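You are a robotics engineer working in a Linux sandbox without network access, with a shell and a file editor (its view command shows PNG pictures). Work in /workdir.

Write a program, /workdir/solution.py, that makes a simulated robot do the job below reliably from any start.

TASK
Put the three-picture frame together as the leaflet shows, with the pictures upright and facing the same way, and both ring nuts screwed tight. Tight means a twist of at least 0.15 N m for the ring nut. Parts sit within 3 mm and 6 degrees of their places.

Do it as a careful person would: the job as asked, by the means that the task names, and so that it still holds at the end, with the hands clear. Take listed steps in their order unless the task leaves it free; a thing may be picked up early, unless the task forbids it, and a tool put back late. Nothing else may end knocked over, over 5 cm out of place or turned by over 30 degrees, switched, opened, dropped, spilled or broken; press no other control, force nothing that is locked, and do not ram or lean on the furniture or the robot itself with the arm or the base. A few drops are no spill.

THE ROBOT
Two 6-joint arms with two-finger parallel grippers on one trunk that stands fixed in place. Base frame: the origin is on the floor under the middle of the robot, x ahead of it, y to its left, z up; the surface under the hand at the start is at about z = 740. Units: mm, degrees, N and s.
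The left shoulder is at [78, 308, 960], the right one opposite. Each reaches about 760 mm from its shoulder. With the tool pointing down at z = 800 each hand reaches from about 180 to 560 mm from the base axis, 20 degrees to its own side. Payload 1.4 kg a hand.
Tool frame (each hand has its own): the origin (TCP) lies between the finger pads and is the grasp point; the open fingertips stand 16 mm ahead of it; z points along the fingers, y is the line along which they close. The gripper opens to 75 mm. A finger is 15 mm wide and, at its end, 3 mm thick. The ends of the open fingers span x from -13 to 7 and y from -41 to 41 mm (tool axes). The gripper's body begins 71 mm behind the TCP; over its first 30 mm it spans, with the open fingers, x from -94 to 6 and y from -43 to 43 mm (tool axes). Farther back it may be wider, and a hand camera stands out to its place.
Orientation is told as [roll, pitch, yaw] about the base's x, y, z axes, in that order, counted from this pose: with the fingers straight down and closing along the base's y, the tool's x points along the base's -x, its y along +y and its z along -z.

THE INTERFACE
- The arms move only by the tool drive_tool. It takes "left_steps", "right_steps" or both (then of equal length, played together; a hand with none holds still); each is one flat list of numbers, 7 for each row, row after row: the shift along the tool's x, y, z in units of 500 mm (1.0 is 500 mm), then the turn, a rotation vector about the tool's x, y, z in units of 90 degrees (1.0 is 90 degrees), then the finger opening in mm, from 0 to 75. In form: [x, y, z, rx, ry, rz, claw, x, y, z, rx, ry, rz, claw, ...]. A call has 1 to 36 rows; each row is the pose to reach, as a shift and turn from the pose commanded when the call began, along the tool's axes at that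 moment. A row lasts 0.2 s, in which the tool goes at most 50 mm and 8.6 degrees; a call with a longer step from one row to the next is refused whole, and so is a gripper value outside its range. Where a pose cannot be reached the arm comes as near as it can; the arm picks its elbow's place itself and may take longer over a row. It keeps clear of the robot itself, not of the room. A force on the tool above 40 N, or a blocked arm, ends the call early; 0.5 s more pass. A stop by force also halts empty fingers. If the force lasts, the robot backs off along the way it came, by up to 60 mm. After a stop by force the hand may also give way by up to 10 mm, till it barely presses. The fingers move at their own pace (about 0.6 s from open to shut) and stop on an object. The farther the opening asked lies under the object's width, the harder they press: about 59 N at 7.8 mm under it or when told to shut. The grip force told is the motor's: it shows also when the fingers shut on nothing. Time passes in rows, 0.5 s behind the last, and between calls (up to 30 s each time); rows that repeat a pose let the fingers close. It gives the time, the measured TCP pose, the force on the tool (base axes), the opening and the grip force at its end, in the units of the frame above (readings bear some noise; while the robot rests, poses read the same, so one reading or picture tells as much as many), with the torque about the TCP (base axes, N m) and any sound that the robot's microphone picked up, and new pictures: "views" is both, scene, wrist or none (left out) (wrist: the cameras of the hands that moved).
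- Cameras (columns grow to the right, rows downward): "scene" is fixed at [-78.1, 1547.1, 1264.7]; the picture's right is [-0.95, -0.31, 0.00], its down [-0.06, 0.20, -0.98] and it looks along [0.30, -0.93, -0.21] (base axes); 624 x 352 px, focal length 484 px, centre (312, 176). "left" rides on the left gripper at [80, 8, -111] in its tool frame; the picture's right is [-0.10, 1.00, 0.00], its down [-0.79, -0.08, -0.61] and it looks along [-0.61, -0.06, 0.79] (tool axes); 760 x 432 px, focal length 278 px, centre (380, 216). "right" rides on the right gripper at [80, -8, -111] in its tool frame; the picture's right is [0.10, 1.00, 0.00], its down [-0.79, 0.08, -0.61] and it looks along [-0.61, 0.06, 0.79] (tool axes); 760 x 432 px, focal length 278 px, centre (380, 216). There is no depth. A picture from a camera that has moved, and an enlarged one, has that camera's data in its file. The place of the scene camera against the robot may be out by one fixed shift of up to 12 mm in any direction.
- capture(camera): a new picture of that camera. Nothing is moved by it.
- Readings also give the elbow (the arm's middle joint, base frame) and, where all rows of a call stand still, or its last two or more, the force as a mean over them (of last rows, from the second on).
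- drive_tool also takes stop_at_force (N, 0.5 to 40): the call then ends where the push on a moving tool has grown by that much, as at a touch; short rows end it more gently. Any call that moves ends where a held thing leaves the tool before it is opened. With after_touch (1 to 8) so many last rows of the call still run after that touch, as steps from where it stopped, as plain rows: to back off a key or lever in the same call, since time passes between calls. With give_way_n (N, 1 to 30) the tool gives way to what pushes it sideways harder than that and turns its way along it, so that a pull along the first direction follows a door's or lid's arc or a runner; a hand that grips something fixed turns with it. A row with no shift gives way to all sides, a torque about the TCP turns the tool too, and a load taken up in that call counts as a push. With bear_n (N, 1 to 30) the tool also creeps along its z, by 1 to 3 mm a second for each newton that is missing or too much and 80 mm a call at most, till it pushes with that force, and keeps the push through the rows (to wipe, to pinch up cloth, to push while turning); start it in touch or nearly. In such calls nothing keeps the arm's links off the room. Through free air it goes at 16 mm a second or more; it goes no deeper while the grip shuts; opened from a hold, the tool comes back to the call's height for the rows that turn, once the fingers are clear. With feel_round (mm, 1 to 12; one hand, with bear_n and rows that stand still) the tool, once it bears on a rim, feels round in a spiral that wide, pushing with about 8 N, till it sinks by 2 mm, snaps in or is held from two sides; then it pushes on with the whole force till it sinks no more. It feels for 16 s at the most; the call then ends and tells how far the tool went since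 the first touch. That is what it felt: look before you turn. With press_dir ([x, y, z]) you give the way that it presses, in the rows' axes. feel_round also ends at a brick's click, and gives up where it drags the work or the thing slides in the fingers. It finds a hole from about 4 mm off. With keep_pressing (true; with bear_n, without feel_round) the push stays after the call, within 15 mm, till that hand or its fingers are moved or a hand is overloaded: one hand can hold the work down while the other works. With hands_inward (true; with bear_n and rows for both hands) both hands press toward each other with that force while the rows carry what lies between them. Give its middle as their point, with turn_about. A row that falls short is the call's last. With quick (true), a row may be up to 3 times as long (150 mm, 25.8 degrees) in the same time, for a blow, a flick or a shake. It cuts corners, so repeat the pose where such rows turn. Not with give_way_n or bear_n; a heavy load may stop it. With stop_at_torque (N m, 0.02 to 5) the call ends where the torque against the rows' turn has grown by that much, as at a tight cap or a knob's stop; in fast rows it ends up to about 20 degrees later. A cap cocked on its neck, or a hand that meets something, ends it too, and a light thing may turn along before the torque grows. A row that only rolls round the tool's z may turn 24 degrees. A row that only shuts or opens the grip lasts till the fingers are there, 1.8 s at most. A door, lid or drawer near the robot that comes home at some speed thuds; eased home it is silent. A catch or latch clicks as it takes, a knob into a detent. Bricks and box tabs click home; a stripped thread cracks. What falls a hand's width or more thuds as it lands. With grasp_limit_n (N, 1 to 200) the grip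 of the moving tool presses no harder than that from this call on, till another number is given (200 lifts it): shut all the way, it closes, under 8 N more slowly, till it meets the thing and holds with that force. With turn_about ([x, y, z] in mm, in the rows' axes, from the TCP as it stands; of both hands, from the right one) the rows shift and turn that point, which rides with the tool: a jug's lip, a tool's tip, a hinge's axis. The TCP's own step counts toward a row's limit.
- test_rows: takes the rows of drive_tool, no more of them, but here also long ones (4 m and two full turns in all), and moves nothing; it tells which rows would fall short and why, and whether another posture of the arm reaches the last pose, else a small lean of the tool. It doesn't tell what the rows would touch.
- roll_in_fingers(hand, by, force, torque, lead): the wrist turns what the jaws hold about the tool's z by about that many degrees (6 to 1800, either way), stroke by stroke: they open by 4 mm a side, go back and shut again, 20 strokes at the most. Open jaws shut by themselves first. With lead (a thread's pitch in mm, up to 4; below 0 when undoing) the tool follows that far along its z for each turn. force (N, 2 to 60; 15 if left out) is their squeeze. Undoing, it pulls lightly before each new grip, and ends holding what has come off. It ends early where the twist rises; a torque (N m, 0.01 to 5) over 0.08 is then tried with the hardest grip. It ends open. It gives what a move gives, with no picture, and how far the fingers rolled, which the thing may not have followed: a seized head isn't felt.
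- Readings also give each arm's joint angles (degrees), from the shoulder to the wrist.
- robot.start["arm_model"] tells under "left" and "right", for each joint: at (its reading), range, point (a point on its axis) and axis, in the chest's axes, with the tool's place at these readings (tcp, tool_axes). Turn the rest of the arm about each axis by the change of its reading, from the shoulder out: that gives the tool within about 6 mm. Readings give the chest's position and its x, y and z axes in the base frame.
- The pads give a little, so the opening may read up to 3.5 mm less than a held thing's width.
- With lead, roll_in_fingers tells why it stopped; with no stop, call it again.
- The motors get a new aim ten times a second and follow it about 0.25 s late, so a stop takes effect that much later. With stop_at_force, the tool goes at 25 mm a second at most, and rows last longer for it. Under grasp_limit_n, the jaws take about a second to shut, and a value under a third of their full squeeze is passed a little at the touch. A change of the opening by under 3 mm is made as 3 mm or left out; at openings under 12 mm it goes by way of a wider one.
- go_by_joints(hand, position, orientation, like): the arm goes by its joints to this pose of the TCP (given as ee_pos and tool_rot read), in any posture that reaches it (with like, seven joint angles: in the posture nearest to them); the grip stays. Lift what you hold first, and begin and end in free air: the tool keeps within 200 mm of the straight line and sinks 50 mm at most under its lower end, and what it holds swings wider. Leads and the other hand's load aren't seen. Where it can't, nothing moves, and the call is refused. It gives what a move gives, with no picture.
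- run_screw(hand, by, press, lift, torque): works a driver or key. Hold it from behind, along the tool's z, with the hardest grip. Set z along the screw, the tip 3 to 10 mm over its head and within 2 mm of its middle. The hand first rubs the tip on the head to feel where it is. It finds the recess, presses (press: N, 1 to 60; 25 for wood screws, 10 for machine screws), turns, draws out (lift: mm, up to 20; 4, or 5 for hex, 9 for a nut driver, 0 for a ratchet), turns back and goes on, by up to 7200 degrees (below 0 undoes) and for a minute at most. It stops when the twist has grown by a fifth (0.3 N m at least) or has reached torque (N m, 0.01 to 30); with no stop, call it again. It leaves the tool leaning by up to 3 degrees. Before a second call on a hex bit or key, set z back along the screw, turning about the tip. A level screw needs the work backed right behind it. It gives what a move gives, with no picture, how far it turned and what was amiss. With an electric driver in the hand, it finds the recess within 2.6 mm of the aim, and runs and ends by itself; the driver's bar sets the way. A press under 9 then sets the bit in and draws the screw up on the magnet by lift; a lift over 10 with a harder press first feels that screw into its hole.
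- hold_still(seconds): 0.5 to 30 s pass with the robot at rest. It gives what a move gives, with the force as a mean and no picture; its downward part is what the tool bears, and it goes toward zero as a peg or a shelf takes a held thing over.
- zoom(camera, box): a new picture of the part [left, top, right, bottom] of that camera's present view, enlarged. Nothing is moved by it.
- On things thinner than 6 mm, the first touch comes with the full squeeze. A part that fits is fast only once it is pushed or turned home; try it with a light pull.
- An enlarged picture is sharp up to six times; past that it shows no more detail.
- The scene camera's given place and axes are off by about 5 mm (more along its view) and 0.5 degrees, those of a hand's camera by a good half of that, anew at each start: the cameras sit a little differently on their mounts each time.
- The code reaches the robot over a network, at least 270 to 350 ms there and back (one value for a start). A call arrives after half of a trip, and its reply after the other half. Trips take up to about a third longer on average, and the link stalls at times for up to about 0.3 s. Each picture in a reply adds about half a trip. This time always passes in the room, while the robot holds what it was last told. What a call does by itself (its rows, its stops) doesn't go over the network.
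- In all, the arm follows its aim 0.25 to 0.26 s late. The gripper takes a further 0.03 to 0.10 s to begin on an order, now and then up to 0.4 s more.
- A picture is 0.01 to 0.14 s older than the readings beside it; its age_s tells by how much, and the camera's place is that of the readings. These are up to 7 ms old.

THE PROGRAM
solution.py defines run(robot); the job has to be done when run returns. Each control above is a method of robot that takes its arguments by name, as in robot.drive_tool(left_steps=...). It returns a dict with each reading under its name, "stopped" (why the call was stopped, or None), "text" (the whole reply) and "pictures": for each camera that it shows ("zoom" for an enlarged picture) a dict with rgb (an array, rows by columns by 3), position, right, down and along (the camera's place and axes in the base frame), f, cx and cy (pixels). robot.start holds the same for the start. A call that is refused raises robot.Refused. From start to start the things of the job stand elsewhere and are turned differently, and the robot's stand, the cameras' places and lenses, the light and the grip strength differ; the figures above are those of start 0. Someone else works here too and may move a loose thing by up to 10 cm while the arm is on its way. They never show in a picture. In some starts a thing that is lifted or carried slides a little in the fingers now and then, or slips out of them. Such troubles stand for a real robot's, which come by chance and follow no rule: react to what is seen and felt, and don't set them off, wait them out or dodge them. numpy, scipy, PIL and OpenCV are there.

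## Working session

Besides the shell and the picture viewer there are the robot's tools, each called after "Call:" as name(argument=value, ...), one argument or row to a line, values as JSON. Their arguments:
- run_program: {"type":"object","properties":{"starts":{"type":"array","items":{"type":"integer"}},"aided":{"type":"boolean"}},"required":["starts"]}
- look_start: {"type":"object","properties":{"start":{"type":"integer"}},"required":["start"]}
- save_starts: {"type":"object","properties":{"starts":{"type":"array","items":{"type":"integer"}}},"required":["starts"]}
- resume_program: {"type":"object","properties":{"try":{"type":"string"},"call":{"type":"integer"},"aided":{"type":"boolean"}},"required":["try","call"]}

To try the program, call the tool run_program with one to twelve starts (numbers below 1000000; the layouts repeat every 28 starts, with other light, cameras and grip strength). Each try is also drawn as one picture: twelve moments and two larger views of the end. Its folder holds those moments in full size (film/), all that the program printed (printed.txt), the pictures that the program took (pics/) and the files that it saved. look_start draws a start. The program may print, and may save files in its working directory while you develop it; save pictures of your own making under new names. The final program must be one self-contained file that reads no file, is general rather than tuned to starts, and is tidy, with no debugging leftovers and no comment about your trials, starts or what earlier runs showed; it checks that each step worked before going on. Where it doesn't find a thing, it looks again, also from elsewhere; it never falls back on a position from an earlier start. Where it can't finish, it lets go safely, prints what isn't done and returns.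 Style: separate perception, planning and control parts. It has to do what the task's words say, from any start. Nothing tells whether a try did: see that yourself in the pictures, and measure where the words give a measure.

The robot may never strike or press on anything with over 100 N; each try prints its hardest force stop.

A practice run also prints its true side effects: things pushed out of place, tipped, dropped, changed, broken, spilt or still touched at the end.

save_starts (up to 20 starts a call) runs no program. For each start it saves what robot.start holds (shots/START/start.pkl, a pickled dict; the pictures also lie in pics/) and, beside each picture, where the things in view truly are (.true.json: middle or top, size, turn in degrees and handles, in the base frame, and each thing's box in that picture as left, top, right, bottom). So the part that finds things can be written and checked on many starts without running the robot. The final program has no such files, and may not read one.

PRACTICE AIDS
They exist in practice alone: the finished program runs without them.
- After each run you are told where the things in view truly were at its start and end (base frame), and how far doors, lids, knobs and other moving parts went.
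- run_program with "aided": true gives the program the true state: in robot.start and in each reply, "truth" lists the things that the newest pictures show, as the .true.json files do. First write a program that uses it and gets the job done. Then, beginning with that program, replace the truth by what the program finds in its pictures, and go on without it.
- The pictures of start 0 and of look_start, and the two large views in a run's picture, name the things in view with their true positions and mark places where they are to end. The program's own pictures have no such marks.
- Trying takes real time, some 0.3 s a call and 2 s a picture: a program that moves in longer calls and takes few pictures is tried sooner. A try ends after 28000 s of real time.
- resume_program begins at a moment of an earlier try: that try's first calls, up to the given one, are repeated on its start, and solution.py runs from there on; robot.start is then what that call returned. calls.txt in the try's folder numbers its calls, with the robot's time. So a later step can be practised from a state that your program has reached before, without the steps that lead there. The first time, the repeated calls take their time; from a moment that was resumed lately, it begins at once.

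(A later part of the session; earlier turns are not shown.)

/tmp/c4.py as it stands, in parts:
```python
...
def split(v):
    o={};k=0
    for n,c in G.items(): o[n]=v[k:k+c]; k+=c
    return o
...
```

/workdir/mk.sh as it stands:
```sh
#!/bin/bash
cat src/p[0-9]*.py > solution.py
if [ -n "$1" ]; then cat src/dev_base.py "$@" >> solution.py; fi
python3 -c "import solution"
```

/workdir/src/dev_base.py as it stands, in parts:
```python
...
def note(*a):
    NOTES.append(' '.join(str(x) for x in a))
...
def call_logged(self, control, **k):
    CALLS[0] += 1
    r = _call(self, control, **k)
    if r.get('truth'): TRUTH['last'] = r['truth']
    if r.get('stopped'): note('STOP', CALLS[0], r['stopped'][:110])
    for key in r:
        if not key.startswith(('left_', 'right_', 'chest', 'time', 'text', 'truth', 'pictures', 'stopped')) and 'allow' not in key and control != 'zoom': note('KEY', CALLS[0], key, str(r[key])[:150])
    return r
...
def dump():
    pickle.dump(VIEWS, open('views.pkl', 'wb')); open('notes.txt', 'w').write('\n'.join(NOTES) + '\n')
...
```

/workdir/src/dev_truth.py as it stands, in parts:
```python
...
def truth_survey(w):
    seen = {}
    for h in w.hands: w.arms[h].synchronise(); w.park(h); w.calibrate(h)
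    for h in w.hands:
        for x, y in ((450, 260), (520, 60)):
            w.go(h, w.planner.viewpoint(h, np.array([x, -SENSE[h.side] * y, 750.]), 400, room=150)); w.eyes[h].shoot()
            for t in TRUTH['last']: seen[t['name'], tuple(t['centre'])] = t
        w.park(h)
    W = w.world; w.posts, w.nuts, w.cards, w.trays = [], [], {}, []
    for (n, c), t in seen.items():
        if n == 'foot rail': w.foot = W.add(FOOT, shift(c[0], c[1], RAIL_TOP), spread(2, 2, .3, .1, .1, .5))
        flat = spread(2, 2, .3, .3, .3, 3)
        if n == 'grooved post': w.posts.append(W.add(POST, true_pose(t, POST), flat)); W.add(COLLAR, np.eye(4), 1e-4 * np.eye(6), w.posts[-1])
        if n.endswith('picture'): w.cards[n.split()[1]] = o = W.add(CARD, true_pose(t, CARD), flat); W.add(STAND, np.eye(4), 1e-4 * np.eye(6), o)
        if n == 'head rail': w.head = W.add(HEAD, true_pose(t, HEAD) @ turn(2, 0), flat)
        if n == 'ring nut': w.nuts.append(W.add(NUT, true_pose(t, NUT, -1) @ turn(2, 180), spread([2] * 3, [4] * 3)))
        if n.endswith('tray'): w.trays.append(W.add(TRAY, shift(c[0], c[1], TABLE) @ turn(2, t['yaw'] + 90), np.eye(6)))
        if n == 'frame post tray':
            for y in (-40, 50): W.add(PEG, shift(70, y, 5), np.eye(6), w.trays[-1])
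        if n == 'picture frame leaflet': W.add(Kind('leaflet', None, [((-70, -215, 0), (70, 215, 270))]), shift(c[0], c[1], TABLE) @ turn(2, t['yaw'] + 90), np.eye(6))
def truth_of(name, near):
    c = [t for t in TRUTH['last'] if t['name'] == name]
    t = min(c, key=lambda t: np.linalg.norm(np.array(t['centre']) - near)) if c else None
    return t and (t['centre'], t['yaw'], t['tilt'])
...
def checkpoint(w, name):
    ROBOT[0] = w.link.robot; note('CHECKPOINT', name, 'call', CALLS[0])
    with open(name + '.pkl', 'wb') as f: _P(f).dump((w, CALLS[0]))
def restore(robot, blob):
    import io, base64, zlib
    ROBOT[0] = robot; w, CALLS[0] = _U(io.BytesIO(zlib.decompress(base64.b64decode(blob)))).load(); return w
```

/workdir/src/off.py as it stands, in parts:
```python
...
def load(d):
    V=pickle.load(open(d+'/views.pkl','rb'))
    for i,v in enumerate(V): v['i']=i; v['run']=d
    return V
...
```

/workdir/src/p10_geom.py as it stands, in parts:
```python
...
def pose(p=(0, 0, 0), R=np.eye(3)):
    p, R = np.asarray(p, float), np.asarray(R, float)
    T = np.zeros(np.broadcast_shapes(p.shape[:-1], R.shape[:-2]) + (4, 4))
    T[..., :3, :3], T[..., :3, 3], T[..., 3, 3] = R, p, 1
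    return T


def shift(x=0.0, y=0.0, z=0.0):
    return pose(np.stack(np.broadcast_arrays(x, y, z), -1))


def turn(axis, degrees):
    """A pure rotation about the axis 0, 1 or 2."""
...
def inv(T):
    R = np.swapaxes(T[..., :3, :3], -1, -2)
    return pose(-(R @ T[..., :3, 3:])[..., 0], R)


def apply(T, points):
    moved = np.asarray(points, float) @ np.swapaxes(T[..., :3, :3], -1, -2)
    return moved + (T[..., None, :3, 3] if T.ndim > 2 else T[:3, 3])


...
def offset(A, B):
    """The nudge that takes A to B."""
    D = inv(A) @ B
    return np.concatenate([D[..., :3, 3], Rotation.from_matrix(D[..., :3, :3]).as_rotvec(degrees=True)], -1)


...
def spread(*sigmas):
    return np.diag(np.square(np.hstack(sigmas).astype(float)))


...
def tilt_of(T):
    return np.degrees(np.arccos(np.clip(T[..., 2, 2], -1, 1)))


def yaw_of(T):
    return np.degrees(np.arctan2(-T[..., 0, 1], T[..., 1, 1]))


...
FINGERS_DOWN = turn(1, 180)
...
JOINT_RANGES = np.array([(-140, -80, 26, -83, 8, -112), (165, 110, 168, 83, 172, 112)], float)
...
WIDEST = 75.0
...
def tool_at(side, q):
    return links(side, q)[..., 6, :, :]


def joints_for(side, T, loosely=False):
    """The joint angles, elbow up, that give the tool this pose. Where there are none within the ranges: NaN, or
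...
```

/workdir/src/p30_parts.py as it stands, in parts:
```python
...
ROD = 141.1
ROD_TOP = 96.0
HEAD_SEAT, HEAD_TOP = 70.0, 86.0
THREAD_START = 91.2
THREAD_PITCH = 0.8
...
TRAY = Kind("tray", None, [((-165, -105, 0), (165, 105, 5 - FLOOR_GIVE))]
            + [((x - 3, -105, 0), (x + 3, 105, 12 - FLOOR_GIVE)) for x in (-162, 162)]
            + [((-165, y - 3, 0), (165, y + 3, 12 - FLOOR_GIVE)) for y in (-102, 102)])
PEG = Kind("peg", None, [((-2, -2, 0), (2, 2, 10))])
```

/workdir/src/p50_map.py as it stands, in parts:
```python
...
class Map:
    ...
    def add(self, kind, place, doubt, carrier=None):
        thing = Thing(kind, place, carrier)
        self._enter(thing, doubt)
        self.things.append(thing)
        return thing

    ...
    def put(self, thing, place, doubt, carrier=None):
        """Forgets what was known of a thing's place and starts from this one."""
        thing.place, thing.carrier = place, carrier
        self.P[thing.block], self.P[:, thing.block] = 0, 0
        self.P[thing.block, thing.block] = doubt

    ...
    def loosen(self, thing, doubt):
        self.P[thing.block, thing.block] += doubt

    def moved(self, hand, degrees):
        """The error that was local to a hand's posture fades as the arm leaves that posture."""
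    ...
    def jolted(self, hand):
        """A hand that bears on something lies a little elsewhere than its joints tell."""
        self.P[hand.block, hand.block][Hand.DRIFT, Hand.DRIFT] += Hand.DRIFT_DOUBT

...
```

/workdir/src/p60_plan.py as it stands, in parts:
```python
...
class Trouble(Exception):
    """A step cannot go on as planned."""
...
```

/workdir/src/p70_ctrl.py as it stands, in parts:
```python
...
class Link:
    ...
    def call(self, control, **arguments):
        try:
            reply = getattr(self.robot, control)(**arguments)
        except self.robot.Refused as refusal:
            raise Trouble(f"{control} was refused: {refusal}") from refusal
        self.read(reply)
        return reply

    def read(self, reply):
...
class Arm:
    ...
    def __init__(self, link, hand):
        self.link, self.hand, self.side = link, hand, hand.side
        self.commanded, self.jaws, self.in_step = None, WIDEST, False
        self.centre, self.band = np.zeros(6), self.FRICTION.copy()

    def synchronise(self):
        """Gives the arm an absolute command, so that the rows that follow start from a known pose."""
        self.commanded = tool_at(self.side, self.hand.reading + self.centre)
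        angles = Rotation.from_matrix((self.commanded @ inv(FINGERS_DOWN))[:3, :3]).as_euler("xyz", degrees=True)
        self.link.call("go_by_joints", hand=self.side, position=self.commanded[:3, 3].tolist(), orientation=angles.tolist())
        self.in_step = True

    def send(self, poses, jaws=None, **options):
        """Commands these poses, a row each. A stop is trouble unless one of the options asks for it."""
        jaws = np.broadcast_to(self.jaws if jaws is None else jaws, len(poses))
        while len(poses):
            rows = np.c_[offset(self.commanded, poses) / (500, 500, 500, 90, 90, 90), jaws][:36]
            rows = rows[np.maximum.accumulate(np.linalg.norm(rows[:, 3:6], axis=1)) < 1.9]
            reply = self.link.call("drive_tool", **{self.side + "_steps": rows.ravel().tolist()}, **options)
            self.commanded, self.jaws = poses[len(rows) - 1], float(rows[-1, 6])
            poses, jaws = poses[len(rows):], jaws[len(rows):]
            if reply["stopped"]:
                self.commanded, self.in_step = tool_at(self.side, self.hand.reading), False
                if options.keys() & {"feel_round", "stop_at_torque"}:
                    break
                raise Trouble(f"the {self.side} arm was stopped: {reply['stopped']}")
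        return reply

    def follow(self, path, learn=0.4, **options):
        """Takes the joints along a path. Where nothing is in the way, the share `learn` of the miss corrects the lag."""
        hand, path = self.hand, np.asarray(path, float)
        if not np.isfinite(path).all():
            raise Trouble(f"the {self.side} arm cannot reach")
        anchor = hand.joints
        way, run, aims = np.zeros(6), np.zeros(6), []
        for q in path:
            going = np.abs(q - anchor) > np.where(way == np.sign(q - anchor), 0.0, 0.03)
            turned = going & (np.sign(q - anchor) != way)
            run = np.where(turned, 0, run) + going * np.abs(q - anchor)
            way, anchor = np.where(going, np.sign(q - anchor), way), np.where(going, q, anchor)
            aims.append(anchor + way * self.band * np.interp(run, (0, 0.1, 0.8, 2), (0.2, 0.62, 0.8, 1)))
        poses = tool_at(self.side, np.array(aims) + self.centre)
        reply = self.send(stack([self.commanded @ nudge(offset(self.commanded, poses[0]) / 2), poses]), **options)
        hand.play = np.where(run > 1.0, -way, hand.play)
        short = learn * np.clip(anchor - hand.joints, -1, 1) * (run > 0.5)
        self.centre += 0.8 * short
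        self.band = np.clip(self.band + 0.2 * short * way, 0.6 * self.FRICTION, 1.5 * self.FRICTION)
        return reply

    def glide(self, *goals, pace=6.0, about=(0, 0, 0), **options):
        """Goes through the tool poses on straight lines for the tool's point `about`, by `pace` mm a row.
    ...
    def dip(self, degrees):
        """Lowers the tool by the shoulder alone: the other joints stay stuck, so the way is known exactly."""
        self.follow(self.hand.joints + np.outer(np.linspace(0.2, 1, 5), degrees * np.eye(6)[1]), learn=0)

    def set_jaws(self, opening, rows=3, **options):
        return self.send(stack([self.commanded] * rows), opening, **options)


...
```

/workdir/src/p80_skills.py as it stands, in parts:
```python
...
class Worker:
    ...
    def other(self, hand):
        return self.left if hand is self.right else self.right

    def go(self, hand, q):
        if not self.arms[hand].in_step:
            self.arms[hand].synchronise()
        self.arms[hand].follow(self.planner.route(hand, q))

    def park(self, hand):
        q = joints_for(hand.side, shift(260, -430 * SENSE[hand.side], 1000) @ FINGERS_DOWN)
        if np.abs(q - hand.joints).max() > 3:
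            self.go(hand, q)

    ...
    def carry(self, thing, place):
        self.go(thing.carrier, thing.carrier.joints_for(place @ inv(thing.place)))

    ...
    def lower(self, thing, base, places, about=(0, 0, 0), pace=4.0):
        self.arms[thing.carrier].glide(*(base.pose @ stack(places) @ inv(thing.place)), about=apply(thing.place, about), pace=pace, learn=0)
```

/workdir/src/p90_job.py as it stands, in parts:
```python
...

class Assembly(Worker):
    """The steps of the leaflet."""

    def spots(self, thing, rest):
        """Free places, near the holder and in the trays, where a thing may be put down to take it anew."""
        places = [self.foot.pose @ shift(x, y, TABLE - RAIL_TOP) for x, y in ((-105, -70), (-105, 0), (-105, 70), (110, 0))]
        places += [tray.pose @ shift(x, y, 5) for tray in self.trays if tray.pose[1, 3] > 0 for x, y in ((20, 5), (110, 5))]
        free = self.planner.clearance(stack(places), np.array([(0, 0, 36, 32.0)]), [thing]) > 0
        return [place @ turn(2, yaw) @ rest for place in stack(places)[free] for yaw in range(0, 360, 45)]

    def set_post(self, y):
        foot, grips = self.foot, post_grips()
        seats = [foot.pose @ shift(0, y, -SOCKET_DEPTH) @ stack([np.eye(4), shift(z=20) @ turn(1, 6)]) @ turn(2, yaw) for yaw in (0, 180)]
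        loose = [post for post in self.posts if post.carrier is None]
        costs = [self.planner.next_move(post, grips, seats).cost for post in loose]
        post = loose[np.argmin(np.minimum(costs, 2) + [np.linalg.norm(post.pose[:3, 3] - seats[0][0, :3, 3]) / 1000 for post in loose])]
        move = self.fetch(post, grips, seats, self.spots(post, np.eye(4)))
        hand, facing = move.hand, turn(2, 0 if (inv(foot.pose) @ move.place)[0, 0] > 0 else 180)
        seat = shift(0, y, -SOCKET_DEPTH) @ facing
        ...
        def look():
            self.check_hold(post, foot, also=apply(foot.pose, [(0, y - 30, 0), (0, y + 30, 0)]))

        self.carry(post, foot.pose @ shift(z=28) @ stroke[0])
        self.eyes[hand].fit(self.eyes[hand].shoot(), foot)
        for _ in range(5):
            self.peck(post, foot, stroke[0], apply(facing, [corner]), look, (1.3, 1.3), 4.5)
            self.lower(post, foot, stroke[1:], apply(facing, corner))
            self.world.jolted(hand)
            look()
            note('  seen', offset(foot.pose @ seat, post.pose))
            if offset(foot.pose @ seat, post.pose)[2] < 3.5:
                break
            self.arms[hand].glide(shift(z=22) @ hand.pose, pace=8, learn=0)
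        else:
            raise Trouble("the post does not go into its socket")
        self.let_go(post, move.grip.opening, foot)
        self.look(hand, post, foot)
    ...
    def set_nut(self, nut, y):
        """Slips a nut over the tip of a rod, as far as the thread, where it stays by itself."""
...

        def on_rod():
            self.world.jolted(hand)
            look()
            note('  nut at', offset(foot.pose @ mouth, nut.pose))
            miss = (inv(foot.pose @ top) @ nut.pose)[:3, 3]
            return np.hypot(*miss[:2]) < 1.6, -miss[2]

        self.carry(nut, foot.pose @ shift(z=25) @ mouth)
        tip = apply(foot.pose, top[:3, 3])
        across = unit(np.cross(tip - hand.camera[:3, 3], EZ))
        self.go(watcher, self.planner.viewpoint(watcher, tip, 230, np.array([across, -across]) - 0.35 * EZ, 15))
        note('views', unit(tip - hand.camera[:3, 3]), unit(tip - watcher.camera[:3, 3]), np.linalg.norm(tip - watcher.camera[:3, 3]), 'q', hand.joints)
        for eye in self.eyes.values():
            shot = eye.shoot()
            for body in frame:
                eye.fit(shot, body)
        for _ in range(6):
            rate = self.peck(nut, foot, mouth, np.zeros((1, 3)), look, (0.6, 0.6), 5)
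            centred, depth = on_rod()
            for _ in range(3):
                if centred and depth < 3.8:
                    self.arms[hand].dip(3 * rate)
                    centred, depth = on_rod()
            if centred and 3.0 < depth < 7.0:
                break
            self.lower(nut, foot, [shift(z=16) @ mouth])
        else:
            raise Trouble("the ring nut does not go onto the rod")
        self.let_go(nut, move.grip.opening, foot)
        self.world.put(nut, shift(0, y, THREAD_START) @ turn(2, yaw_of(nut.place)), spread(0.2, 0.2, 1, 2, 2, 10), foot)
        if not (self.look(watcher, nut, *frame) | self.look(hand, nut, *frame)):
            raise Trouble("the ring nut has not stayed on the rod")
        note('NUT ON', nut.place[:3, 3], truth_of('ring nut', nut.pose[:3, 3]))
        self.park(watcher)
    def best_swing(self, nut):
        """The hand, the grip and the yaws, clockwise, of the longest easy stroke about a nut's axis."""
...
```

```bash
cd /workdir; W=215 ./nt 023_start4 | grep -v 'trim' | head -90
```

```text
== 023_start4
move ring nut 1.18 left lean 63 16.00 [409.18 -129.50 751.52] False
  near [0.05 1.88 0.70 -0.06 0.20 -0.06]
take ring nut left miss [0.13 -0.69 -1.45 -0.25 -0.21 0.09] width 15.30
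put down 5 [-0.56 -2.03 -0.28]
move ring nut 0.37 right lean 73 24.00 [513.96 -270.78 868.36] True
  near [0.11 -1.16 -0.53 0.33 0.02 0.31]
take ring nut right miss [-0.39 -0.93 -0.69 -0.04 -0.08 0.05] width 22.80
views [0.82 -0.57 -0.08] [-0.16 -0.93 -0.33] 368.38 q [21.79 16.49 124.08 -15.77 147.48 29.90]
KEY 428 taken 
KEY 429 taken 
  aim 0 seen [-1.16 -0.84] h 10.3 [-0.11 -0.79 0.25]
  aim 1      [-0.52 -1.17] h 8.3 [-0.23 -0.73 0.17]
  aim 2      [-0.30 0.71] h 6.1 [-0.29 -0.51 0.27]
  aim 3      [-0.78 -0.36] h 7.2 [-0.21 -0.38 0.12]
  aim 4      [0.51 0.07] h 9.3 [0.23 -0.66 0.15]
  aim 4 seen [0.68 0.17] h 9.1 [0.25 -1.42 -0.01]
  PECK c439 [1.20 0.29 -4.17]
  nut at [1.51 0.74 -4.42 -0.84 -1.03 0.23]
  aim 0 seen [-2.72 2.11] h 1.1 [-0.23 0.25 1.13]
  aim 1      [1.93 1.73] h 10.9 [1.33 -0.51 0.90]
  aim 2      [1.70 0.99] h 10.6 [1.42 -0.50 0.62]
  aim 3      [-0.35 -1.27] h 8.3 [1.26 -0.41 0.27]
  aim 4      [0.75 0.06] h 9.5 [1.63 -0.55 0.33]
  aim 5      [-0.27 -0.68] h 8.2 [1.63 -0.63 0.24]
  aim 5 seen [-0.10 -1.02] h 8.3 [1.68 -1.72 0.49]
  aim 6      [0.03 -0.39] h 8.8 [1.72 -1.84 0.51]
  aim 6 seen [0.10 -0.39] h 8.8 [1.77 -2.48 0.80]
  PECK c456 [0.44 -0.33 -2.97]
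  nut at [0.42 0.31 -2.97 0.62 -2.03 0.70]
  nut at [-0.33 0.42 -4.60 0.53 -1.34 0.44]
NUT ON [0.40 -141.01 91.14] ([516.0, -271.0, 887.0], 50.0, 0)
CHECKPOINT on0 call 466
move ring nut 1.14 left lean 75 16.00 [409.31 -129.70 751.56] False
  near [-1.14 -3.56 -1.93 0.65 0.05 -0.32]
  near [1.27 1.76 0.92 -0.38 0.28 0.26]
take ring nut left miss [-0.94 0.58 -0.07 0.05 -0.27 -0.05] width 14.30
put down 5 [1.03 -1.91 -0.07]
move ring nut 0.29 right lean 73 24.00 [514.73 11.40 868.04] True
  near [-0.52 -0.43 -0.83 0.30 0.44 0.04]
take ring nut right miss [-1.05 -1.84 -0.85 0.40 0.34 -0.07] width 22.80
views [0.99 0.05 -0.10] [-0.04 -0.98 -0.18] 290.37 q [47.09 28.96 106.49 -20.39 135.36 20.95]
KEY 498 taken 
KEY 499 taken 
  aim 0 seen [1.23 -1.43] h 7.8 [0.01 -1.46 -0.35]
  aim 1      [-0.23 0.30] h 7.7 [-0.02 -1.43 -0.11]
  aim 1 seen [-0.30 0.33] h 7.5 [0.04 -1.93 -0.09]
  PECK c506 [-0.25 0.60 -2.17]
  nut at [-0.26 0.33 -1.83 -0.61 -1.24 -0.27]
  nut at [-0.24 0.22 -2.63 -0.56 -1.23 -0.55]
  nut at [-0.16 0.15 -3.29 -0.55 -1.24 -0.62]
  nut at [0.28 0.07 -4.56 -0.23 -1.27 -0.80]
NUT ON [-0.04 141.08 90.76] ([515.0, 11.0, 887.0], 90.0, 0)
CHECKPOINT on1 call 522
swing right 95.00 -85.00 10.00
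  nut over True z 91.29 gap 4.46 yaw -40.3 hand 4.8 ([516.0, -271.0, 887.0], 50.0, 0) ([516.0, -130.0, 856.0], 90.0, 0)
  nut near True z 91.17 gap 4.35 yaw -40.5 hand 5.1 ([516.0, -271.0, 887.0], 50.0, 0) ([516.0, -130.0, 856.0], 90.0, 0)
  nut back True z 91.21 gap 4.43 yaw -40.4 hand 95.3 ([516.0, -271.0, 887.0], 50.0, 0) ([516.0, -130.0, 856.0], 90.0, 0)
grip c531 F [-0.60 0.00 -1.40] M [0.00 0.03 -0.11] w 17.00 10.80 
turn c533 F [-1.70 -0.10 0.50] M [0.02 0.03 0.11] w 15.30 10.00 
  nut turned True z 90.87 gap 4.11 yaw 161.0 hand -85.3 ([515.0, -271.0, 886.0], -109.0, 0) ([515.0, -130.0, 856.0], 90.0, 0)
  nut back True z 90.97 gap 4.21 yaw 160.7 hand 95.1 ([515.0, -271.0, 886.0], -109.0, 0) ([515.0, -130.0, 856.0], 90.0, 0)
grip c539 F [-6.00 0.10 -0.20] M [-0.04 -0.07 -0.02] w 15.00 16.10 
turn c541 F [-2.20 -1.40 0.60] M [0.03 -0.01 0.08] w 15.00 16.10 
  nut turned True z 90.61 gap 3.87 yaw -18.1 hand -85.0 ([515.0, -271.0, 886.0], 72.0, 0) ([515.0, -130.0, 856.0], 90.0, 0)
  nut back True z 90.66 gap 3.92 yaw -18.5 hand 95.1 ([515.0, -271.0, 886.0], 72.0, 0) ([515.0, -130.0, 856.0], 90.0, 0)
grip c547 F [-2.20 -0.30 0.30] M [0.00 -0.04 -0.03] w 15.00 16.70 
turn c549 F [-2.80 0.60 0.00] M [-0.02 -0.05 0.10] w 15.00 16.40 
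  nut turned True z 90.32 gap 3.58 yaw 162.7 hand -84.7 ([515.0, -271.0, 886.0], -108.0, 0) ([515.0, -130.0, 856.0], 90.0, 0)
  nut back True z 90.34 gap 3.62 yaw 162.3 hand 95.1 ([515.0, -271.0, 886.0], -108.0, 0) ([515.0, -130.0, 856.0], 90.0, 0)
grip c555 F [-2.80 -1.20 0.70] M [0.05 0.02 -0.02] w 15.00 17.00 
turn c557 F [-3.80 -1.00 -0.30] M [0.01 -0.02 0.11] w 15.00 16.80 
  nut turned True z 89.96 gap 3.24 yaw -16.9 hand -84.8 ([516.0, -271.0, 885.0], 73.0, 0) ([516.0, -130.0, 856.0], 90.0, 0)
  nut back True z 89.89 gap 3.17 yaw -17.3 hand 94.6 ([516.0, -271.0, 885.0], 73.0, 0) ([516.0, -130.0, 856.0], 90.0, 0)
grip c563 F [-2.40 -0.60 -0.40] M [-0.03 0.02 0.04] w 15.00 16.60 
turn c565 F [0.20 0.50 0.20] M [0.00 -0.07 0.06] w 15.00 16.90 
  nut turned True z 89.47 gap 2.74 yaw 163.6 hand -84.6 ([515.0, -271.0, 885.0], -107.0, 0) ([515.0, -130.0, 856.0], 90.0, 0)
  nut back True z 89.52 gap 2.80 yaw 163.6 hand 95.1 ([515.0, -271.0, 885.0], -107.0, 0) ([515.0, -130.0, 856.0], 90.0, 0)
grip c571 F [2.50 -0.70 1.60] M [0.03 -0.01 0.02] w 15.00 14.90 
turn c573 F [-4.60 0.50 -0.60] M [0.03 -0.05 0.08] w 15.00 14.60 
  nut turned True z 89.12 gap 2.41 yaw -16.6 hand -85.1 ([515.0, -271.0, 885.0], 73.0, 0) ([516.0, -130.0, 856.0], 90.0, 0)
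  nut back True z 89.08 gap 2.38 yaw -17.0 hand 94.9 ([515.0, -271.0, 884.0], 73.0, 0) ([515.0, -130.0, 856.0], 90.0, 0)
grip c579 F [-2.90 -1.30 -0.10] M [-0.06 -0.03 -0.02] w 15.00 16.10 
turn c581 F [-0.80 0.70 1.30] M [0.05 -0.03 0.04] w 15.00 16.80 
  nut turned True z 88.69 gap 1.99 yaw 163.5 hand -84.9 ([515.0, -271.0, 884.0], -107.0, 0) ([516.0, -130.0, 856.0], 90.0, 0)
  nut back True z 88.74 gap 2.05 yaw 163.3 hand 95.2 ([515.0, -271.0, 884.0], -107.0, 0) ([515.0, -130.0, 856.0], 90.0, 0)
grip c587 F [-1.20 -0.40 0.30] M [0.04 -0.03 0.06] w 15.00 16.50 
turn c589 F [2.20 0.50 0.80] M [0.10 0.03 0.07] w 15.00 17.10 
  nut turned True z 88.33 gap 1.64 yaw -16.4 hand -84.7 ([515.0, -271.0, 884.0], 73.0, 0) ([515.0, -130.0, 856.0], 90.0, 0)
  nut back True z 88.36 gap 1.67 yaw -16.5 hand 95.1 ([515.0, -271.0, 884.0], 73.0, 0) ([515.0, -130.0, 856.0], 90.0, 0)
```

```bash
cd /workdir; W=190 ./nt 023_start4 | grep -v 'trim' | tail -n +91 | sed 's/F \[[^]]*\] //; s/\[5[01][0-9].0, //g' | cut -c1-120 | head -120
```

```text
grip c595 M [0.01 -0.07 0.01] w 15.00 16.40 
turn c597 M [0.07 -0.01 0.07] w 15.00 16.30 
  nut turned True z 87.98 gap 1.30 yaw 163.7 hand -85.0 (-271.0, 883.0], -107.0, 0) (-130.0, 856.0], 90.0, 0)
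  nut back True z 87.97 gap 1.28 yaw 163.3 hand 95.2 (-271.0, 883.0], -107.0, 0) (-130.0, 856.0], 90.0, 0)
grip c603 M [0.05 0.03 0.01] w 15.00 16.70 
turn c605 M [0.06 -0.08 0.05] w 15.00 17.00 
  nut turned True z 87.54 gap 0.85 yaw -16.2 hand -84.7 (-271.0, 883.0], 73.0, 0) (-130.0, 856.0], 90.0, 0)
  nut back True z 87.58 gap 0.88 yaw -16.3 hand 95.3 (-271.0, 883.0], 73.0, 0) (-130.0, 856.0], 90.0, 0)
grip c611 M [0.03 -0.01 -0.01] w 15.00 16.70 
turn c613 M [0.00 -0.02 0.07] w 15.00 16.00 
  nut turned True z 87.18 gap 0.48 yaw 163.7 hand -84.9 (-271.0, 882.0], -106.0, 0) (-130.0, 856.0], 90.0, 0)
  nut back True z 87.19 gap 0.49 yaw 163.7 hand 95.3 (-271.0, 882.0], -107.0, 0) (-130.0, 856.0], 90.0, 0)
grip c619 M [0.00 -0.08 0.03] w 15.00 14.30 
turn c621 M [0.07 -0.02 0.13] w 15.30 14.60 
  nut turned True z 86.73 gap 0.04 yaw -14.3 hand -84.2 (-271.0, 882.0], 76.0, 0) (-130.0, 858.0], 90.0, 1)
  nut back True z 86.81 gap 0.13 yaw -14.4 hand 94.8 (-271.0, 882.0], 75.0, 0) (-130.0, 858.0], 90.0, 1)
grip c627 M [0.00 -0.09 -0.03] w 15.00 15.00 
turn c629 M [0.04 -0.05 0.00] w 20.70 15.20 
  nut turned True z 86.41 gap -0.27 yaw 119.5 hand -85.0 (-271.0, 882.0], 29.0, 0) (-130.0, 858.0], 90.0, 1)
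  nut back True z 86.73 gap 0.07 yaw 119.1 hand 95.0 (-271.0, 882.0], 29.0, 0) (-130.0, 858.0], 90.0, 1)
grip c635 M [0.01 0.05 -0.01] w 21.40 9.00 
turn c637 M [-0.02 -0.08 0.19] w 22.40 18.10 
  nut turned True z 86.36 gap -0.30 yaw -90.9 hand -83.4 (-271.0, 882.0], -1.0, 0) (-131.0, 861.0], 90.0, 2)
  nut back True z 87.02 gap 0.42 yaw -90.7 hand 94.7 (-271.0, 882.0], -1.0, 0) (-131.0, 862.0], 90.0, 3)
grip c643 M [-0.01 -0.05 -0.03] w 22.80 14.00 
turn c645 M [-0.01 -0.08 0.35] w 19.40 18.50 
  nut turned True z 86.51 gap -0.09 yaw 64.2 hand -83.0 (-271.0, 882.0], -26.0, 0) (-131.0, 863.0], 90.0, 3)
  nut back True z 87.14 gap 0.58 yaw 64.5 hand 94.9 (-271.0, 882.0], -26.0, 0) (-131.0, 863.0], 90.0, 3)
grip c651 M [0.04 -0.03 0.06] w 20.10 13.30 
turn c653 M [0.03 -0.07 0.34] w 17.30 18.50 
  nut turned True z 86.65 gap 0.10 yaw -124.7 hand -82.8 (-271.0, 882.0], -35.0, 0) (-131.0, 865.0], 90.0, 4)
  nut back True z 86.59 gap 0.03 yaw -124.5 hand 95.1 (-271.0, 882.0], -35.0, 0) (-131.0, 866.0], 90.0, 4)
grip c659 M [0.05 -0.04 0.14] w 17.70 14.40 
CHECKPOINT near16 call 659
  nut gripped True z 86.58 gap 0.02 yaw -125.2 hand 95.9 (-271.0, 882.0], -35.0, 0) (-131.0, 866.0], 90.0, 4)
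step c661 M [0.03 0.11 0.38] w 18.70 18.70 
  nut step True z 87.39 gap 0.88 yaw -129.4 hand 87.2 (-271.0, 882.0], -40.0, 0) (-131.0, 866.0], 90.0, 4)
step c663 M [0.05 0.13 0.32] w 19.00 18.50 
  nut step True z 86.96 gap 0.43 yaw -135.8 hand 77.5 (-271.0, 882.0], -47.0, 0) (-131.0, 866.0], 90.0, 4)
step c665 M [0.03 0.08 0.31] w 20.70 19.40 
  nut step True z 86.77 gap 0.23 yaw -136.7 hand 67.3 (-271.0, 882.0], -48.0, 0) (-131.0, 866.0], 90.0, 4)
harder c667 M [0.02 0.05 0.21] w 20.70 28.80 
step c668 M [0.04 0.03 0.42] w 20.70 29.30 
  nut step True z 86.78 gap 0.24 yaw -146.6 hand 57.2 (-271.0, 882.0], -58.0, 0) (-131.0, 866.0], 90.0, 4)
step c670 M [0.06 0.07 0.40] w 20.70 29.10 
  nut step True z 86.46 gap -0.10 yaw -157.0 hand 47.6 (-271.0, 882.0], -68.0, 0) (-131.0, 867.0], 90.0, 5)
step c672 M [0.03 0.05 0.47] w 20.70 30.40 
  nut step True z 86.55 gap -0.01 yaw -165.1 hand 37.3 (-271.0, 882.0], -76.0, 0) (-131.0, 867.0], 90.0, 5)
  nut open True z 86.51 gap -0.05 yaw -164.8 hand 34.3 (-271.0, 882.0], -75.0, 0) (-131.0, 868.0], 90.0, 5)
swing right 95.00 -25.00 35.00
  nut over False z 91.18 gap 3.84 yaw -2.3 hand 35.0 (7.0, 907.0], 89.0, 5) (-131.0, 868.0], 90.0, 5)
  nut near False z 91.18 gap 3.84 yaw -2.3 hand 34.9 (1.0, 902.0], 86.0, 4) (-131.0, 865.0], 90.0, 4)
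  nut back False z 91.18 gap 3.84 yaw -2.3 hand 95.0 (-24.0, 905.0], 68.0, 5) (-131.0, 868.0], 90.0, 5)
grip c686 M [-0.06 -0.06 -0.15] w 35.00 14.80 
STOP 687 stopped in row 17 (right hand): the held thing left the tool; the commanded pose is now the measured one
KEY 687 heard thud
CHECKPOINT fail call 687
  v10 r foot rail z1.0 sup 0.00 0 LOST [0.00 0   v12 r foot rail z1.8 sup 0.89 6 LOST [-0.14    v15 l foot rail z6.0 sup
```

```bash
cd /workdir; python3 - <<'E'
p='src/p30_parts.py'; s=open(p).read()
s=s.replace("HEAD_SEAT, HEAD_TOP = 70.0, 86.0","HEAD_SEAT, HEAD_TOP = 70.8, 86.8"); open(p,'w').write(s)
p='src/p90_job.py'; s=open(p).read()
old=s[s.index('        def on_rod():'):s.index("        self.carry(nut, foot.pose @ shift(z=25) @ mouth)")]
s=s.replace(old,'''        def sunk():
            self.bumped(hand)
            look()
            note('  nut at', offset(foot.pose @ mouth, nut.pose))
            miss = (inv(foot.pose @ top) @ nut.pose)[:3, 3]
            return np.hypot(*miss[:2]), -miss[2]

''')
old=s[s.index('            centred, depth = on_rod()'):s.index("            self.lower(nut, foot, [shift(z=16) @ mouth])")]
s=s.replace(old,'''            aside, depth = sunk()
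            for _ in range(3):
                if depth < 3.8 and aside < 1 + 0.6 * depth:
                    self.arms[hand].dip(3.5 * rate)
                    aside, depth = sunk()
            if aside < 3.5 and 3.0 < depth < 7.0:
                break
''')
s=s.replace('''    def set_post(self, y):''','''    def bumped(self, hand):
        """After a touch on the frame, which has some play in its holder."""
        self.world.jolted(hand)
        self.world.loosen(self.foot, spread(0.4, 0.5, 0.1, 0.03, 0.2, 0.1))

    def set_post(self, y):''')
s=s.replace("self.world.jolted(hand)\n            look()","self.bumped(hand)\n            look()")
s+='''    def screw(self, nut, y, tighten):
        """Runs a nut down stroke by stroke, till it is just over the head rail or, with `tighten`, till it is tight.
        The grip is kept so light that it slips before the thread could strip."""
        foot, (hand, grip, yaws) = self.foot, self.best_swing(nut)
        arm, twist = self.arms[hand], 0.0
        note('swing', hand.side, yaws[0], yaws[-1], 180 - tilt_of(grip.tool))

        def tools(yaws):
            return foot.pose @ shift(0, y, nut.place[2, 3]) @ turn(2, yaws) @ grip.tool

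        def swing(yaws, learn=0.0):
            return arm.follow(hand.joints_for(tools(yaws)), learn)[hand.side + "_moment"][2]

        def look(turned=0.0):
            for doubt in (spread(0.2, 0.2, 0.4, 0.5, 0.5, 5 + abs(turned) / 6), spread(0.3, 0.3, 2, 2, 2, 50)):
                self.world.put(nut, shift(0, y, nut.place[2, 3] + turned * THREAD_PITCH / 360) @ turn(2, yaw_of(nut.place) + turned), doubt, foot)
                if self.look(hand, nut, foot, self.head, also=apply(foot.pose, [(0, y - 20, 70), (0, y + 20, 70)])):
                    note('  nut z %.2f' % nut.place[2, 3], 'yaw %.1f' % yaw_of(nut.place), truth_of('ring nut', nut.pose[:3, 3]), truth_of('head rail', nut.pose[:3, 3]))
                    return
                turned = 0.0
            raise Trouble("the ring nut is not seen on its rod")

        self.park(self.other(hand))
        arm.set_jaws(grip.opening, 1, grasp_limit_n=TURNING_FORCE)
        middle = len(yaws) // 2
        self.go(hand, hand.joints_for(tools(yaws[middle]) @ shift(z=-45)))
        for back in (15, 0):
            look()
            arm.glide(tools(yaws[middle]) @ shift(z=-back), learn=0.7)
        swing(yaws[middle::-1], 0.4)
        for _ in range(45):
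            look()
            free = yaws[yaws >= yaws[0] - (nut.place[2, 3] - HEAD_TOP - 0.6) / THREAD_PITCH * 360]
            if len(free) < 8 and not tighten:
                break
            arm.set_jaws(0)
            done = max(len(free), 1)
            if done > 1:
                swing(free)
            while tighten and done < len(yaws) and twist < TIGHT_READING:
                twist = swing(yaws[done:done + 2])
                note('    twist', yaws[done], twist, hand.opening)
                done = min(done + 2, len(yaws))
            if twist >= TIGHT_READING and tighten == 2:
                for force in (25, 25, 25, 35, 35, 35, 45, 45, 45, 200, 200, 200, 200, 200, 200, 200):
                    if done >= len(yaws): break
                    arm.set_jaws(0, grasp_limit_n=force); r = arm.follow(hand.joints_for(tools(yaws[done:done + 1])), 0); done += 1; self.bumped(hand); look(-3)
                    note('    test', force, yaws[done - 1], r[hand.side + '_moment'], hand.opening, r[hand.side + '_gripper_force'])
            arm.set_jaws(grip.opening)
            self.bumped(hand)
            look(yaws[done - 1] - yaws[0])
            if twist >= TIGHT_READING:
                break
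            swing(yaws[done - 1::-1], 0.4)
        else:
            raise Trouble("the ring nut does not run down its rod")
        arm.glide(shift(z=45) @ hand.pose if np.isfinite(hand.joints_for(shift(z=45) @ hand.pose)).all() else hand.pose @ shift(z=-45), pace=10, learn=0)
        arm.set_jaws(grip.opening, 1, grasp_limit_n=200)


'''
s=s.replace('class Assembly(Worker):','TURNING_FORCE = 25\nTIGHT_READING = 0.36\n\n\nclass Assembly(Worker):')
open(p,'w').write(s)
E
cat > src/dev_nut.py <<'E'
def AGAIN(attempt): return False
def run(robot):
  try:
    w = restore(robot, BLOB); W = w.world; w.link.read(robot.start); w.trays = [t for t in W.things if t.kind is TRAY]
    for y in (-40, 50): W.add(PEG, shift(70, y, 5), np.eye(6), max(w.trays, key=lambda t: t.pose[1, 3]))
    a, b = w.nuts
    w.set_nut(a, -ROD); w.screw(a, -ROD, False); checkpoint(w, 'a')
    w.set_nut(b, ROD); w.screw(b, ROD, True); checkpoint(w, 'b')
    w.screw(a, -ROD, True); w.screw(b, ROD, True); checkpoint(w, 'c'); w.screw(a, -ROD, 2)
    for h in w.hands: w.park(h)
  except Exception: traceback.print_exc(); checkpoint(w, 'fail')
  finally: dump()
E
sed -i "s/and control != 'zoom'/and key != 'taken'/" src/dev_base.py; ./mk.sh src/dev_truth.py src/dev_blob.py src/dev_nut.py; head -3 runs/023_start4/calls.txt
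```

```text
1 1.0 s go_by_joints
2 2.8 s drive_tool
3 4.7 s drive_tool
```

Call:
resume_program(
  try="020_start4",
  call=398,
  aided=true,
)

```text
start 4: the program ran to its end; ended at 1289 s after 198 calls; force stops 0; side effects: tf nut2 is still touched; picture: runs/024_start4/film.png
truly, at the start (base frame, mm): grooved post middle [377.0, 236.0, 788.0], turned -94.0 degrees; grooved post middle [371.0, 146.0, 788.0], turned -94.0 degrees; grooved post middle [447.0, 231.0, 788.0], turned -94.0 degrees; grooved post middle [441.0, 141.0, 788.0], turned -94.0 degrees; small flower picture middle [471.0, -499.0, 780.0], turned -94.0 degrees; small elephant picture middle [371.0, -492.0, 780.0], turned -94.0 degrees; small fish picture middle [571.0, -505.0, 780.0], turned -94.0 degrees; head rail middle [478.0, -401.0, 753.0], turned -4.0 degrees; ring nut middle [589.0, 131.0, 751.0], turned -65.0 degrees; ring nut middle [572.0, 195.0, 751.0], turned -30.0 degrees; foot rail middle [515.0, -130.0, 815.0], turned -90.0 degrees; frame holder middle [515.0, -130.0, 753.0], turned -90.0 degrees; small picture tray middle [474.0, -463.0, 749.0], turned -94.0 degrees; frame post tray middle [473.0, 179.0, 748.0], turned -94.0 degrees
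truly, at the end (base frame, mm): grooved post middle [515.0, -8.0, 810.0], turned 90.0 degrees; grooved post middle [515.0, -170.0, 810.0], turned -90.0 degrees; grooved post middle [515.0, -89.0, 810.0], turned -90.0 degrees; small flower picture middle [515.0, -49.0, 812.0], turned -90.0 degrees; small elephant picture middle [515.0, -129.0, 812.0], turned -90.0 degrees; head rail middle [515.0, -130.0, 856.0], turned 90.0 degrees; ring nut middle [515.0, 11.0, 887.0], turned 65.0 degrees; foot rail middle [515.0, -130.0, 815.0], turned -90.0 degrees; frame holder middle [515.0, -130.0, 753.0], turned -90.0 degrees; frame post tray middle [473.0, 179.0, 748.0], turned -94.0 degrees; picture frame leaflet middle [832.0, -46.0, 873.0], turned -95.0 degrees; small picture tray middle [474.0, -463.0, 749.0], turned -94.0 degrees
Traceback (most recent call last):
  File "solution.py", line 1699, in run
    w.set_nut(b, ROD); w.screw(b, ROD, True); checkpoint(w, 'b')
                       ~~~~~~~^^^^^^^^^^^^^^
  File "solution.py", line 1577, in screw
    arm.set_jaws(0)
    ~~~~~~~~~~~~^^^
  File "solution.py", line 1139, in set_jaws
    return self.send(stack([self.commanded] * rows), opening, **options)
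           ~~~~~~~~~^^^^^^^^^^^^^^^^^^^^^^^^^^^^^^^^^^^^^^^^^^^^^^^^^^^^
  File "solution.py", line 1640, in send_logged
    r = _send(self, poses, jaws, **options); s = self.side
  File "solution.py", line 1088, in send
    raise Trouble(f"the {self.side} arm was stopped: {reply['stopped']}")
<run_path>.Trouble: the left arm was stopped: stopped in row 1 (left hand): the held thing left the tool; the commanded pose is now the measured one
```

```bash
cd /workdir; W=150 ./nt 024_start4 | grep -v 'trim\|  aim' | tail -32; python3 - <<'E'
exec(open('src/off.py').read().split("if __name__")[0])
L=pickle.load(open('runs/024_start4/log.pkl','rb'))
for l in L[-8:]:
    T=tool_at(l['side'],l['q']); print(l['call'],l['side'],T[:3,3],offset(T,l['cmd']),l['q'],l['F'],l['M'],l['w'],l['g'])
E
```

```text
KEY 555 3.86 times; it has an f, cx and cy of its own 
KEY 557 4.12 times; it has an f, cx and cy of its own 
  near [0.01 -0.45 -0.20 0.18 -0.33 0.46]
take ring nut right miss [-0.67 -0.67 -0.52 0.09 -0.38 -0.18] width 22.80
KEY 561 3.70 times; it has an f, cx and cy of its own 
views [1.00 0.02 -0.09] [-0.05 -0.98 -0.17] 287.34 q [46.33 28.39 107.23 -19.98 133.93 26.26]
KEY 567 1.89 times; it has an f, cx and cy of its own 
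KEY 568 3.64 times; it has an f, cx and cy of its own 
KEY 571 1.89 times; it has an f, cx and cy of its own 
KEY 572 3.63 times; it has an f, cx and cy of its own 
KEY 574 1.90 times; it has an f, cx and cy of its own 
KEY 575 3.63 times; it has an f, cx and cy of its own 
  PECK c576 [-0.39 -0.87 -3.37]
KEY 577 2.17 times; it has an f, cx and cy of its own 
KEY 578 3.95 times; it has an f, cx and cy of its own 
  nut at [-0.07 -0.38 -3.12 -0.87 -1.22 -0.20]
KEY 580 2.18 times; it has an f, cx and cy of its own 
KEY 581 3.99 times; it has an f, cx and cy of its own 
  nut at [0.20 -0.22 -4.05 -0.45 -1.54 -0.22]
KEY 584 6.00 times; it has an f, cx and cy of its own 
KEY 585 4.33 times; it has an f, cx and cy of its own 
NUT ON [-0.10 141.08 91.25] ([515.0, 11.0, 887.0], 91.0, 0)
swing left 25.00 -95.00 35.00
KEY 590 3.28 times; it has an f, cx and cy of its own 
  nut z 91.66 yaw 0.3 ([515.0, 11.0, 887.0], 91.0, 0) ([515.0, -129.0, 856.0], 90.0, 0)
KEY 592 2.81 times; it has an f, cx and cy of its own 
  nut z 91.66 yaw 0.5 ([515.0, 11.0, 887.0], 91.0, 0) ([515.0, -129.0, 856.0], 90.0, 0)
KEY 595 2.83 times; it has an f, cx and cy of its own 
  nut z 91.62 yaw 1.0 ([515.0, 11.0, 887.0], 91.0, 0) ([515.0, -129.0, 856.0], 90.0, 0)
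STOP 596 stopped in row 1 (left hand): the held thing left the tool; the commanded pose is now the measured one
CHECKPOINT fail call 596
  v10 r foot rail z1.0 sup 0.00 0 LOST [0.00 0   v12 r foot rail z1.8 sup 0.89 6 LOST [-0.11    v15 l foot rail z6.0 sup 0.00 0 LOST [0.00 0   v18 r foot rail z1.8 sup 0.86 4 LOST [0.12 0   v21 l foot rail z6.0 sup 0.00 0 LOST [0.00 0   v24 r foot rail z2.2 sup 0.99 3 LOST [0.23 0   v27 l foot rail z6.0 sup 0.00 0 LOST [0.00 0   v30 l foot rail z6.0 sup 0.00 0 LOST [0.00 0   v33 r foot rail z4.3 sup 0.00 0 LOST [0.00 0   v36 r foot rail z4.1 sup 0.00 0 LOST [0.00 0   v39 r foot rail z3.5 sup 0.00 0 LOST [0.00 0   v45 r foot rail z2.6 sup 0.00 0 LOST [0.00 0   v51 r foot rail z2.6 sup 0.00 0 LOST [0.00 0   v57 r foot rail z2.7 sup 0.00 0 LOST [0.00 0   v63 r foot rail z2.7 sup 0.00 0 LOST [0.00 0   v69 r foot rail z2.6 sup 0.00 0 LOST [0.00 0   v75 r foot rail z2.7 sup 0.00 0 LOST [0.00 0   v81 r foot rail z2.7 sup 0.00 0 LOST [0.00 0   v87 r foot rail z2.7 sup 0.00 0 LOST [0.00 0   v93 r foot rail z2.7 sup 0.00 0 LOST [0.00 0   v99 r foot rail z2.7 sup 0.00 0 LOST [0.00 0   v115 r foot rail z1.0 sup 0.00 0 LOST [0.00    v117 r foot rail z1.9 sup 0.90 6 LOST [-0.26   v123 r foot rail z1.9 sup 0.91 6 LOST [0.44    v129 r foot rail z1.9 sup 0.90 6 LOST [-0.11   v135 r foot rail z2.2 sup 0.96 6 LOST [-0.73   v141 r foot rail z2.2 sup 0.96 6 LOST [-0.71   v147 l foot rail z6.0 sup 0.00 0 LOST [0.00    v150 r foot rail z4.3 sup 0.00 0 LOST [0.00    v152 r ring nut z4.3 sup 0.85 70 LOST [-1.23   v153 l foot rail z3.3 sup 0.96 5 LOST [0.81    v156 l foot rail z2.8 sup 0.66 6 LOST [-0.73   v159 l foot rail z2.8 sup 0.00 0 LOST [0.00 
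583 right [458.7  21.1 922.2] [-2.77 -1.88 -3.72  0.27 -0.01  0.33] [ 50.99  25.71 113.52 -21.09 137.36  29.39] [4.2, 2.6, -1.5] [0.01, -0.01, 0.09] 41.8 0.1
586 left [ 259.8   429.81 1000.9 ] [ 4.64  0.54 -0.66 -0.12  0.44 -0.85] [-27.98   1.05  98.81  80.21  90.1  -27.91] [2.8, 0.7, 1.7] [-0.01, -0.08, -0.03] 30.3 0.0
587 right [ 260.4  -431.5  1001.21] [-0.35  0.98 -4.84  0.04 -0.73 -0.1 ] [-28.33   0.74  98.94  79.73  89.9  -28.42] [1.9, -0.1, -0.5] [-0.05, 0.02, -0.03] 41.8 0.1
588 left [ 259.1  430.  1000.8] [ 3.94  0.37 -0.76 -0.07  0.36 -0.52] [-28.08   1.01  98.89  80.22  90.18 -27.69] [1.6, 0.9, 1.8] [-0.02, -0.04, -0.04] 44.2 0.2
589 left [486.4  29.7 925.5] [-2.96 -4.12  4.53  0.3  -0.56  0.03] [31.6  30.46 82.47 32.01 87.2  -1.71] [-0.3, 0.4, 0.6] [0.09, 0.04, 0.05] 44.2 0.1
591 left [501.   20.3 900.6] [-3.76 -1.03  3.84 -0.18 -0.51  0.25] [31.92 35.53 80.21 29.2  88.1  -1.7 ] [-4.7, 3.5, -0.3] [-0.01, 0.11, -0.02] 44.2 0.0
593 left [507.5  14.2 888.6] [-3.94 -1.47  3.66  0.08 -0.51  0.23] [32.08 38.3  78.4  28.37 88.03 -1.67] [-5.9, 4.2, -1.1] [0.05, 0.05, 0.0] 44.2 0.1
594 left [506.49   5.01 890.9 ] [ 1.74 -0.77  2.37 -0.5  -0.15 -0.01] [ 39.04  53.05  49.7   59.9  120.68  59.88] [-6.4, 6.5, -2.8] [-0.06, 0.01, -0.04] 44.2 0.1
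```

```bash
cd /workdir; python3 - <<'E'
p='src/p70_ctrl.py'; s=open(p).read()
old=s[s.index('    def synchronise('):s.index('    def follow(')]
s=s.replace(old,'''    def synchronise(self):
        """Gives the arm an absolute command, so that the rows that follow start from a known pose."""
        q = np.clip(self.hand.reading + self.centre, *JOINT_RANGES)
        self.commanded = tool_at(self.side, q)
        angles = Rotation.from_matrix((self.commanded @ inv(FINGERS_DOWN))[:3, :3]).as_euler("xyz", degrees=True)
        self.link.call("go_by_joints", hand=self.side, position=self.commanded[:3, 3].tolist(), orientation=angles.tolist(),
                       like=np.insert(q, 2, 0).tolist())

    def send(self, poses, jaws=None, **options):
        """Commands these poses, a row each. Any stop is trouble, unless it only tells that something shifted in the
        jaws as they moved."""
        standing, self.jaws = jaws is not None, self.jaws if jaws is None else float(jaws)
        while len(poses):
            rows = np.c_[offset(self.commanded, poses) / (500, 500, 500, 90, 90, 90), np.full(len(poses), self.jaws)][:36]
            rows = rows[np.maximum.accumulate(np.linalg.norm(rows[:, 3:6], axis=1)) < 1.9]
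            reply = self.link.call("drive_tool", **{self.side + "_steps": rows.ravel().tolist()}, **options)
            self.commanded, poses = poses[len(rows) - 1], poses[len(rows):]
            astray = np.linalg.norm(self.commanded[:3, 3] - tool_at(self.side, self.hand.reading)[:3, 3]) > 35
            if reply["stopped"] or astray:
                self.synchronise()
                if not standing:
                    raise Trouble(f"the {self.side} arm was stopped: {reply['stopped'] or 'it fell short'}")
                return self.link.call("drive_tool", **{self.side + "_steps": [0, 0, 0, 0, 0, 0, self.jaws] * 3})
        return reply

''').replace("        self.commanded, self.jaws, self.in_step = None, WIDEST, False\n        self.centre, self.band = np.zeros(6), self.FRICTION.copy()\n","        self.commanded, self.jaws = None, WIDEST\n        self.centre, self.band = np.zeros(6), self.FRICTION.copy()\n        self.synchronise()\n")
open(p,'w').write(s)
p='src/p80_skills.py'; s=open(p).read()
s=s.replace("        if not self.arms[hand].in_step:\n            self.arms[hand].synchronise()\n",""); open(p,'w').write(s)
p='src/dev_truth.py'; s=open(p).read()
s=s.replace("w.arms[h].synchronise(); ",""); open(p,'w').write(s)
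p='src/p90_job.py'; s=open(p).read()
s=s.replace("HEAD_TOP - 0.6)","HEAD_TOP - 0.8)")
s=s.replace('''            if done > 1:
                swing(free)
''','''            try:
                swing(free)
            except Trouble:
                pass
''')
open(p,'w').write(s)
p='src/dev_base.py'; s=open(p).read()
s=s.replace("and key != 'taken'","and key != 'taken' and control != 'zoom'"); open(p,'w').write(s)
E
sed -i "s/; grep LOST.*; done/; done/" nt; ./mk.sh src/dev_truth.py src/dev_blob.py src/dev_nut.py
```

```text
(no output)
```

Call:
resume_program(
  try="020_start4",
  call=398,
  aided=true,
)

```text
start 4: the program ran to its end; ended at 1603 s after 296 calls; force stops 0; side effects: tf nut2 is still touched; picture: runs/025_start4/film.png
truly, at the start (base frame, mm): grooved post middle [377.0, 236.0, 788.0], turned -94.0 degrees; grooved post middle [371.0, 146.0, 788.0], turned -94.0 degrees; grooved post middle [447.0, 231.0, 788.0], turned -94.0 degrees; grooved post middle [441.0, 141.0, 788.0], turned -94.0 degrees; small flower picture middle [471.0, -499.0, 780.0], turned -94.0 degrees; small elephant picture middle [371.0, -492.0, 780.0], turned -94.0 degrees; small fish picture middle [571.0, -505.0, 780.0], turned -94.0 degrees; head rail middle [478.0, -401.0, 753.0], turned -4.0 degrees; ring nut middle [589.0, 131.0, 751.0], turned -65.0 degrees; ring nut middle [572.0, 195.0, 751.0], turned -30.0 degrees; foot rail middle [515.0, -130.0, 815.0], turned -90.0 degrees; frame holder middle [515.0, -130.0, 753.0], turned -90.0 degrees; small picture tray middle [474.0, -463.0, 749.0], turned -94.0 degrees; frame post tray middle [473.0, 179.0, 748.0], turned -94.0 degrees
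truly, at the end (base frame, mm): grooved post middle [516.0, -9.0, 810.0], turned 90.0 degrees; grooved post middle [515.0, -170.0, 810.0], turned -90.0 degrees; grooved post middle [515.0, -89.0, 810.0], turned -90.0 degrees; grooved post middle [515.0, -251.0, 810.0], turned 90.0 degrees; small flower picture middle [515.0, -49.0, 812.0], turned -90.0 degrees; small elephant picture middle [515.0, -130.0, 812.0], turned -90.0 degrees; head rail middle [515.0, -130.0, 856.0], turned 90.0 degrees; ring nut middle [515.0, 11.0, 883.0], turned -55.0 degrees; foot rail middle [515.0, -130.0, 815.0], turned -90.0 degrees; frame holder middle [515.0, -130.0, 753.0], turned -90.0 degrees; frame post tray middle [473.0, 179.0, 748.0], turned -94.0 degrees; picture frame leaflet middle [832.0, -46.0, 873.0], turned -95.0 degrees; small picture tray middle [474.0, -463.0, 749.0], turned -94.0 degrees
Traceback (most recent call last):
  File "solution.py", line 1702, in run
    w.set_nut(b, ROD); w.screw(b, ROD, True); checkpoint(w, 'b')
                       ~~~~~~~^^^^^^^^^^^^^^
  File "solution.py", line 1581, in screw
    swing(free)
    ~~~~~^^^^^^
  File "solution.py", line 1554, in swing
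    return arm.follow(hand.joints_for(tools(yaws)), learn)[hand.side + "_moment"][2]
           ~~~~~~~~~~^^^^^^^^^^^^^^^^^^^^^^^^^^^^^^^^^^^^^
  File "solution.py", line 1107, in follow
    poses = tool_at(self.side, np.array(aims) + self.centre)
                               ~~~~~~~~~~~~~~~^~~~~~~~~~~~~
ValueError: operands could not be broadcast together with shapes (0,) (6,)
```

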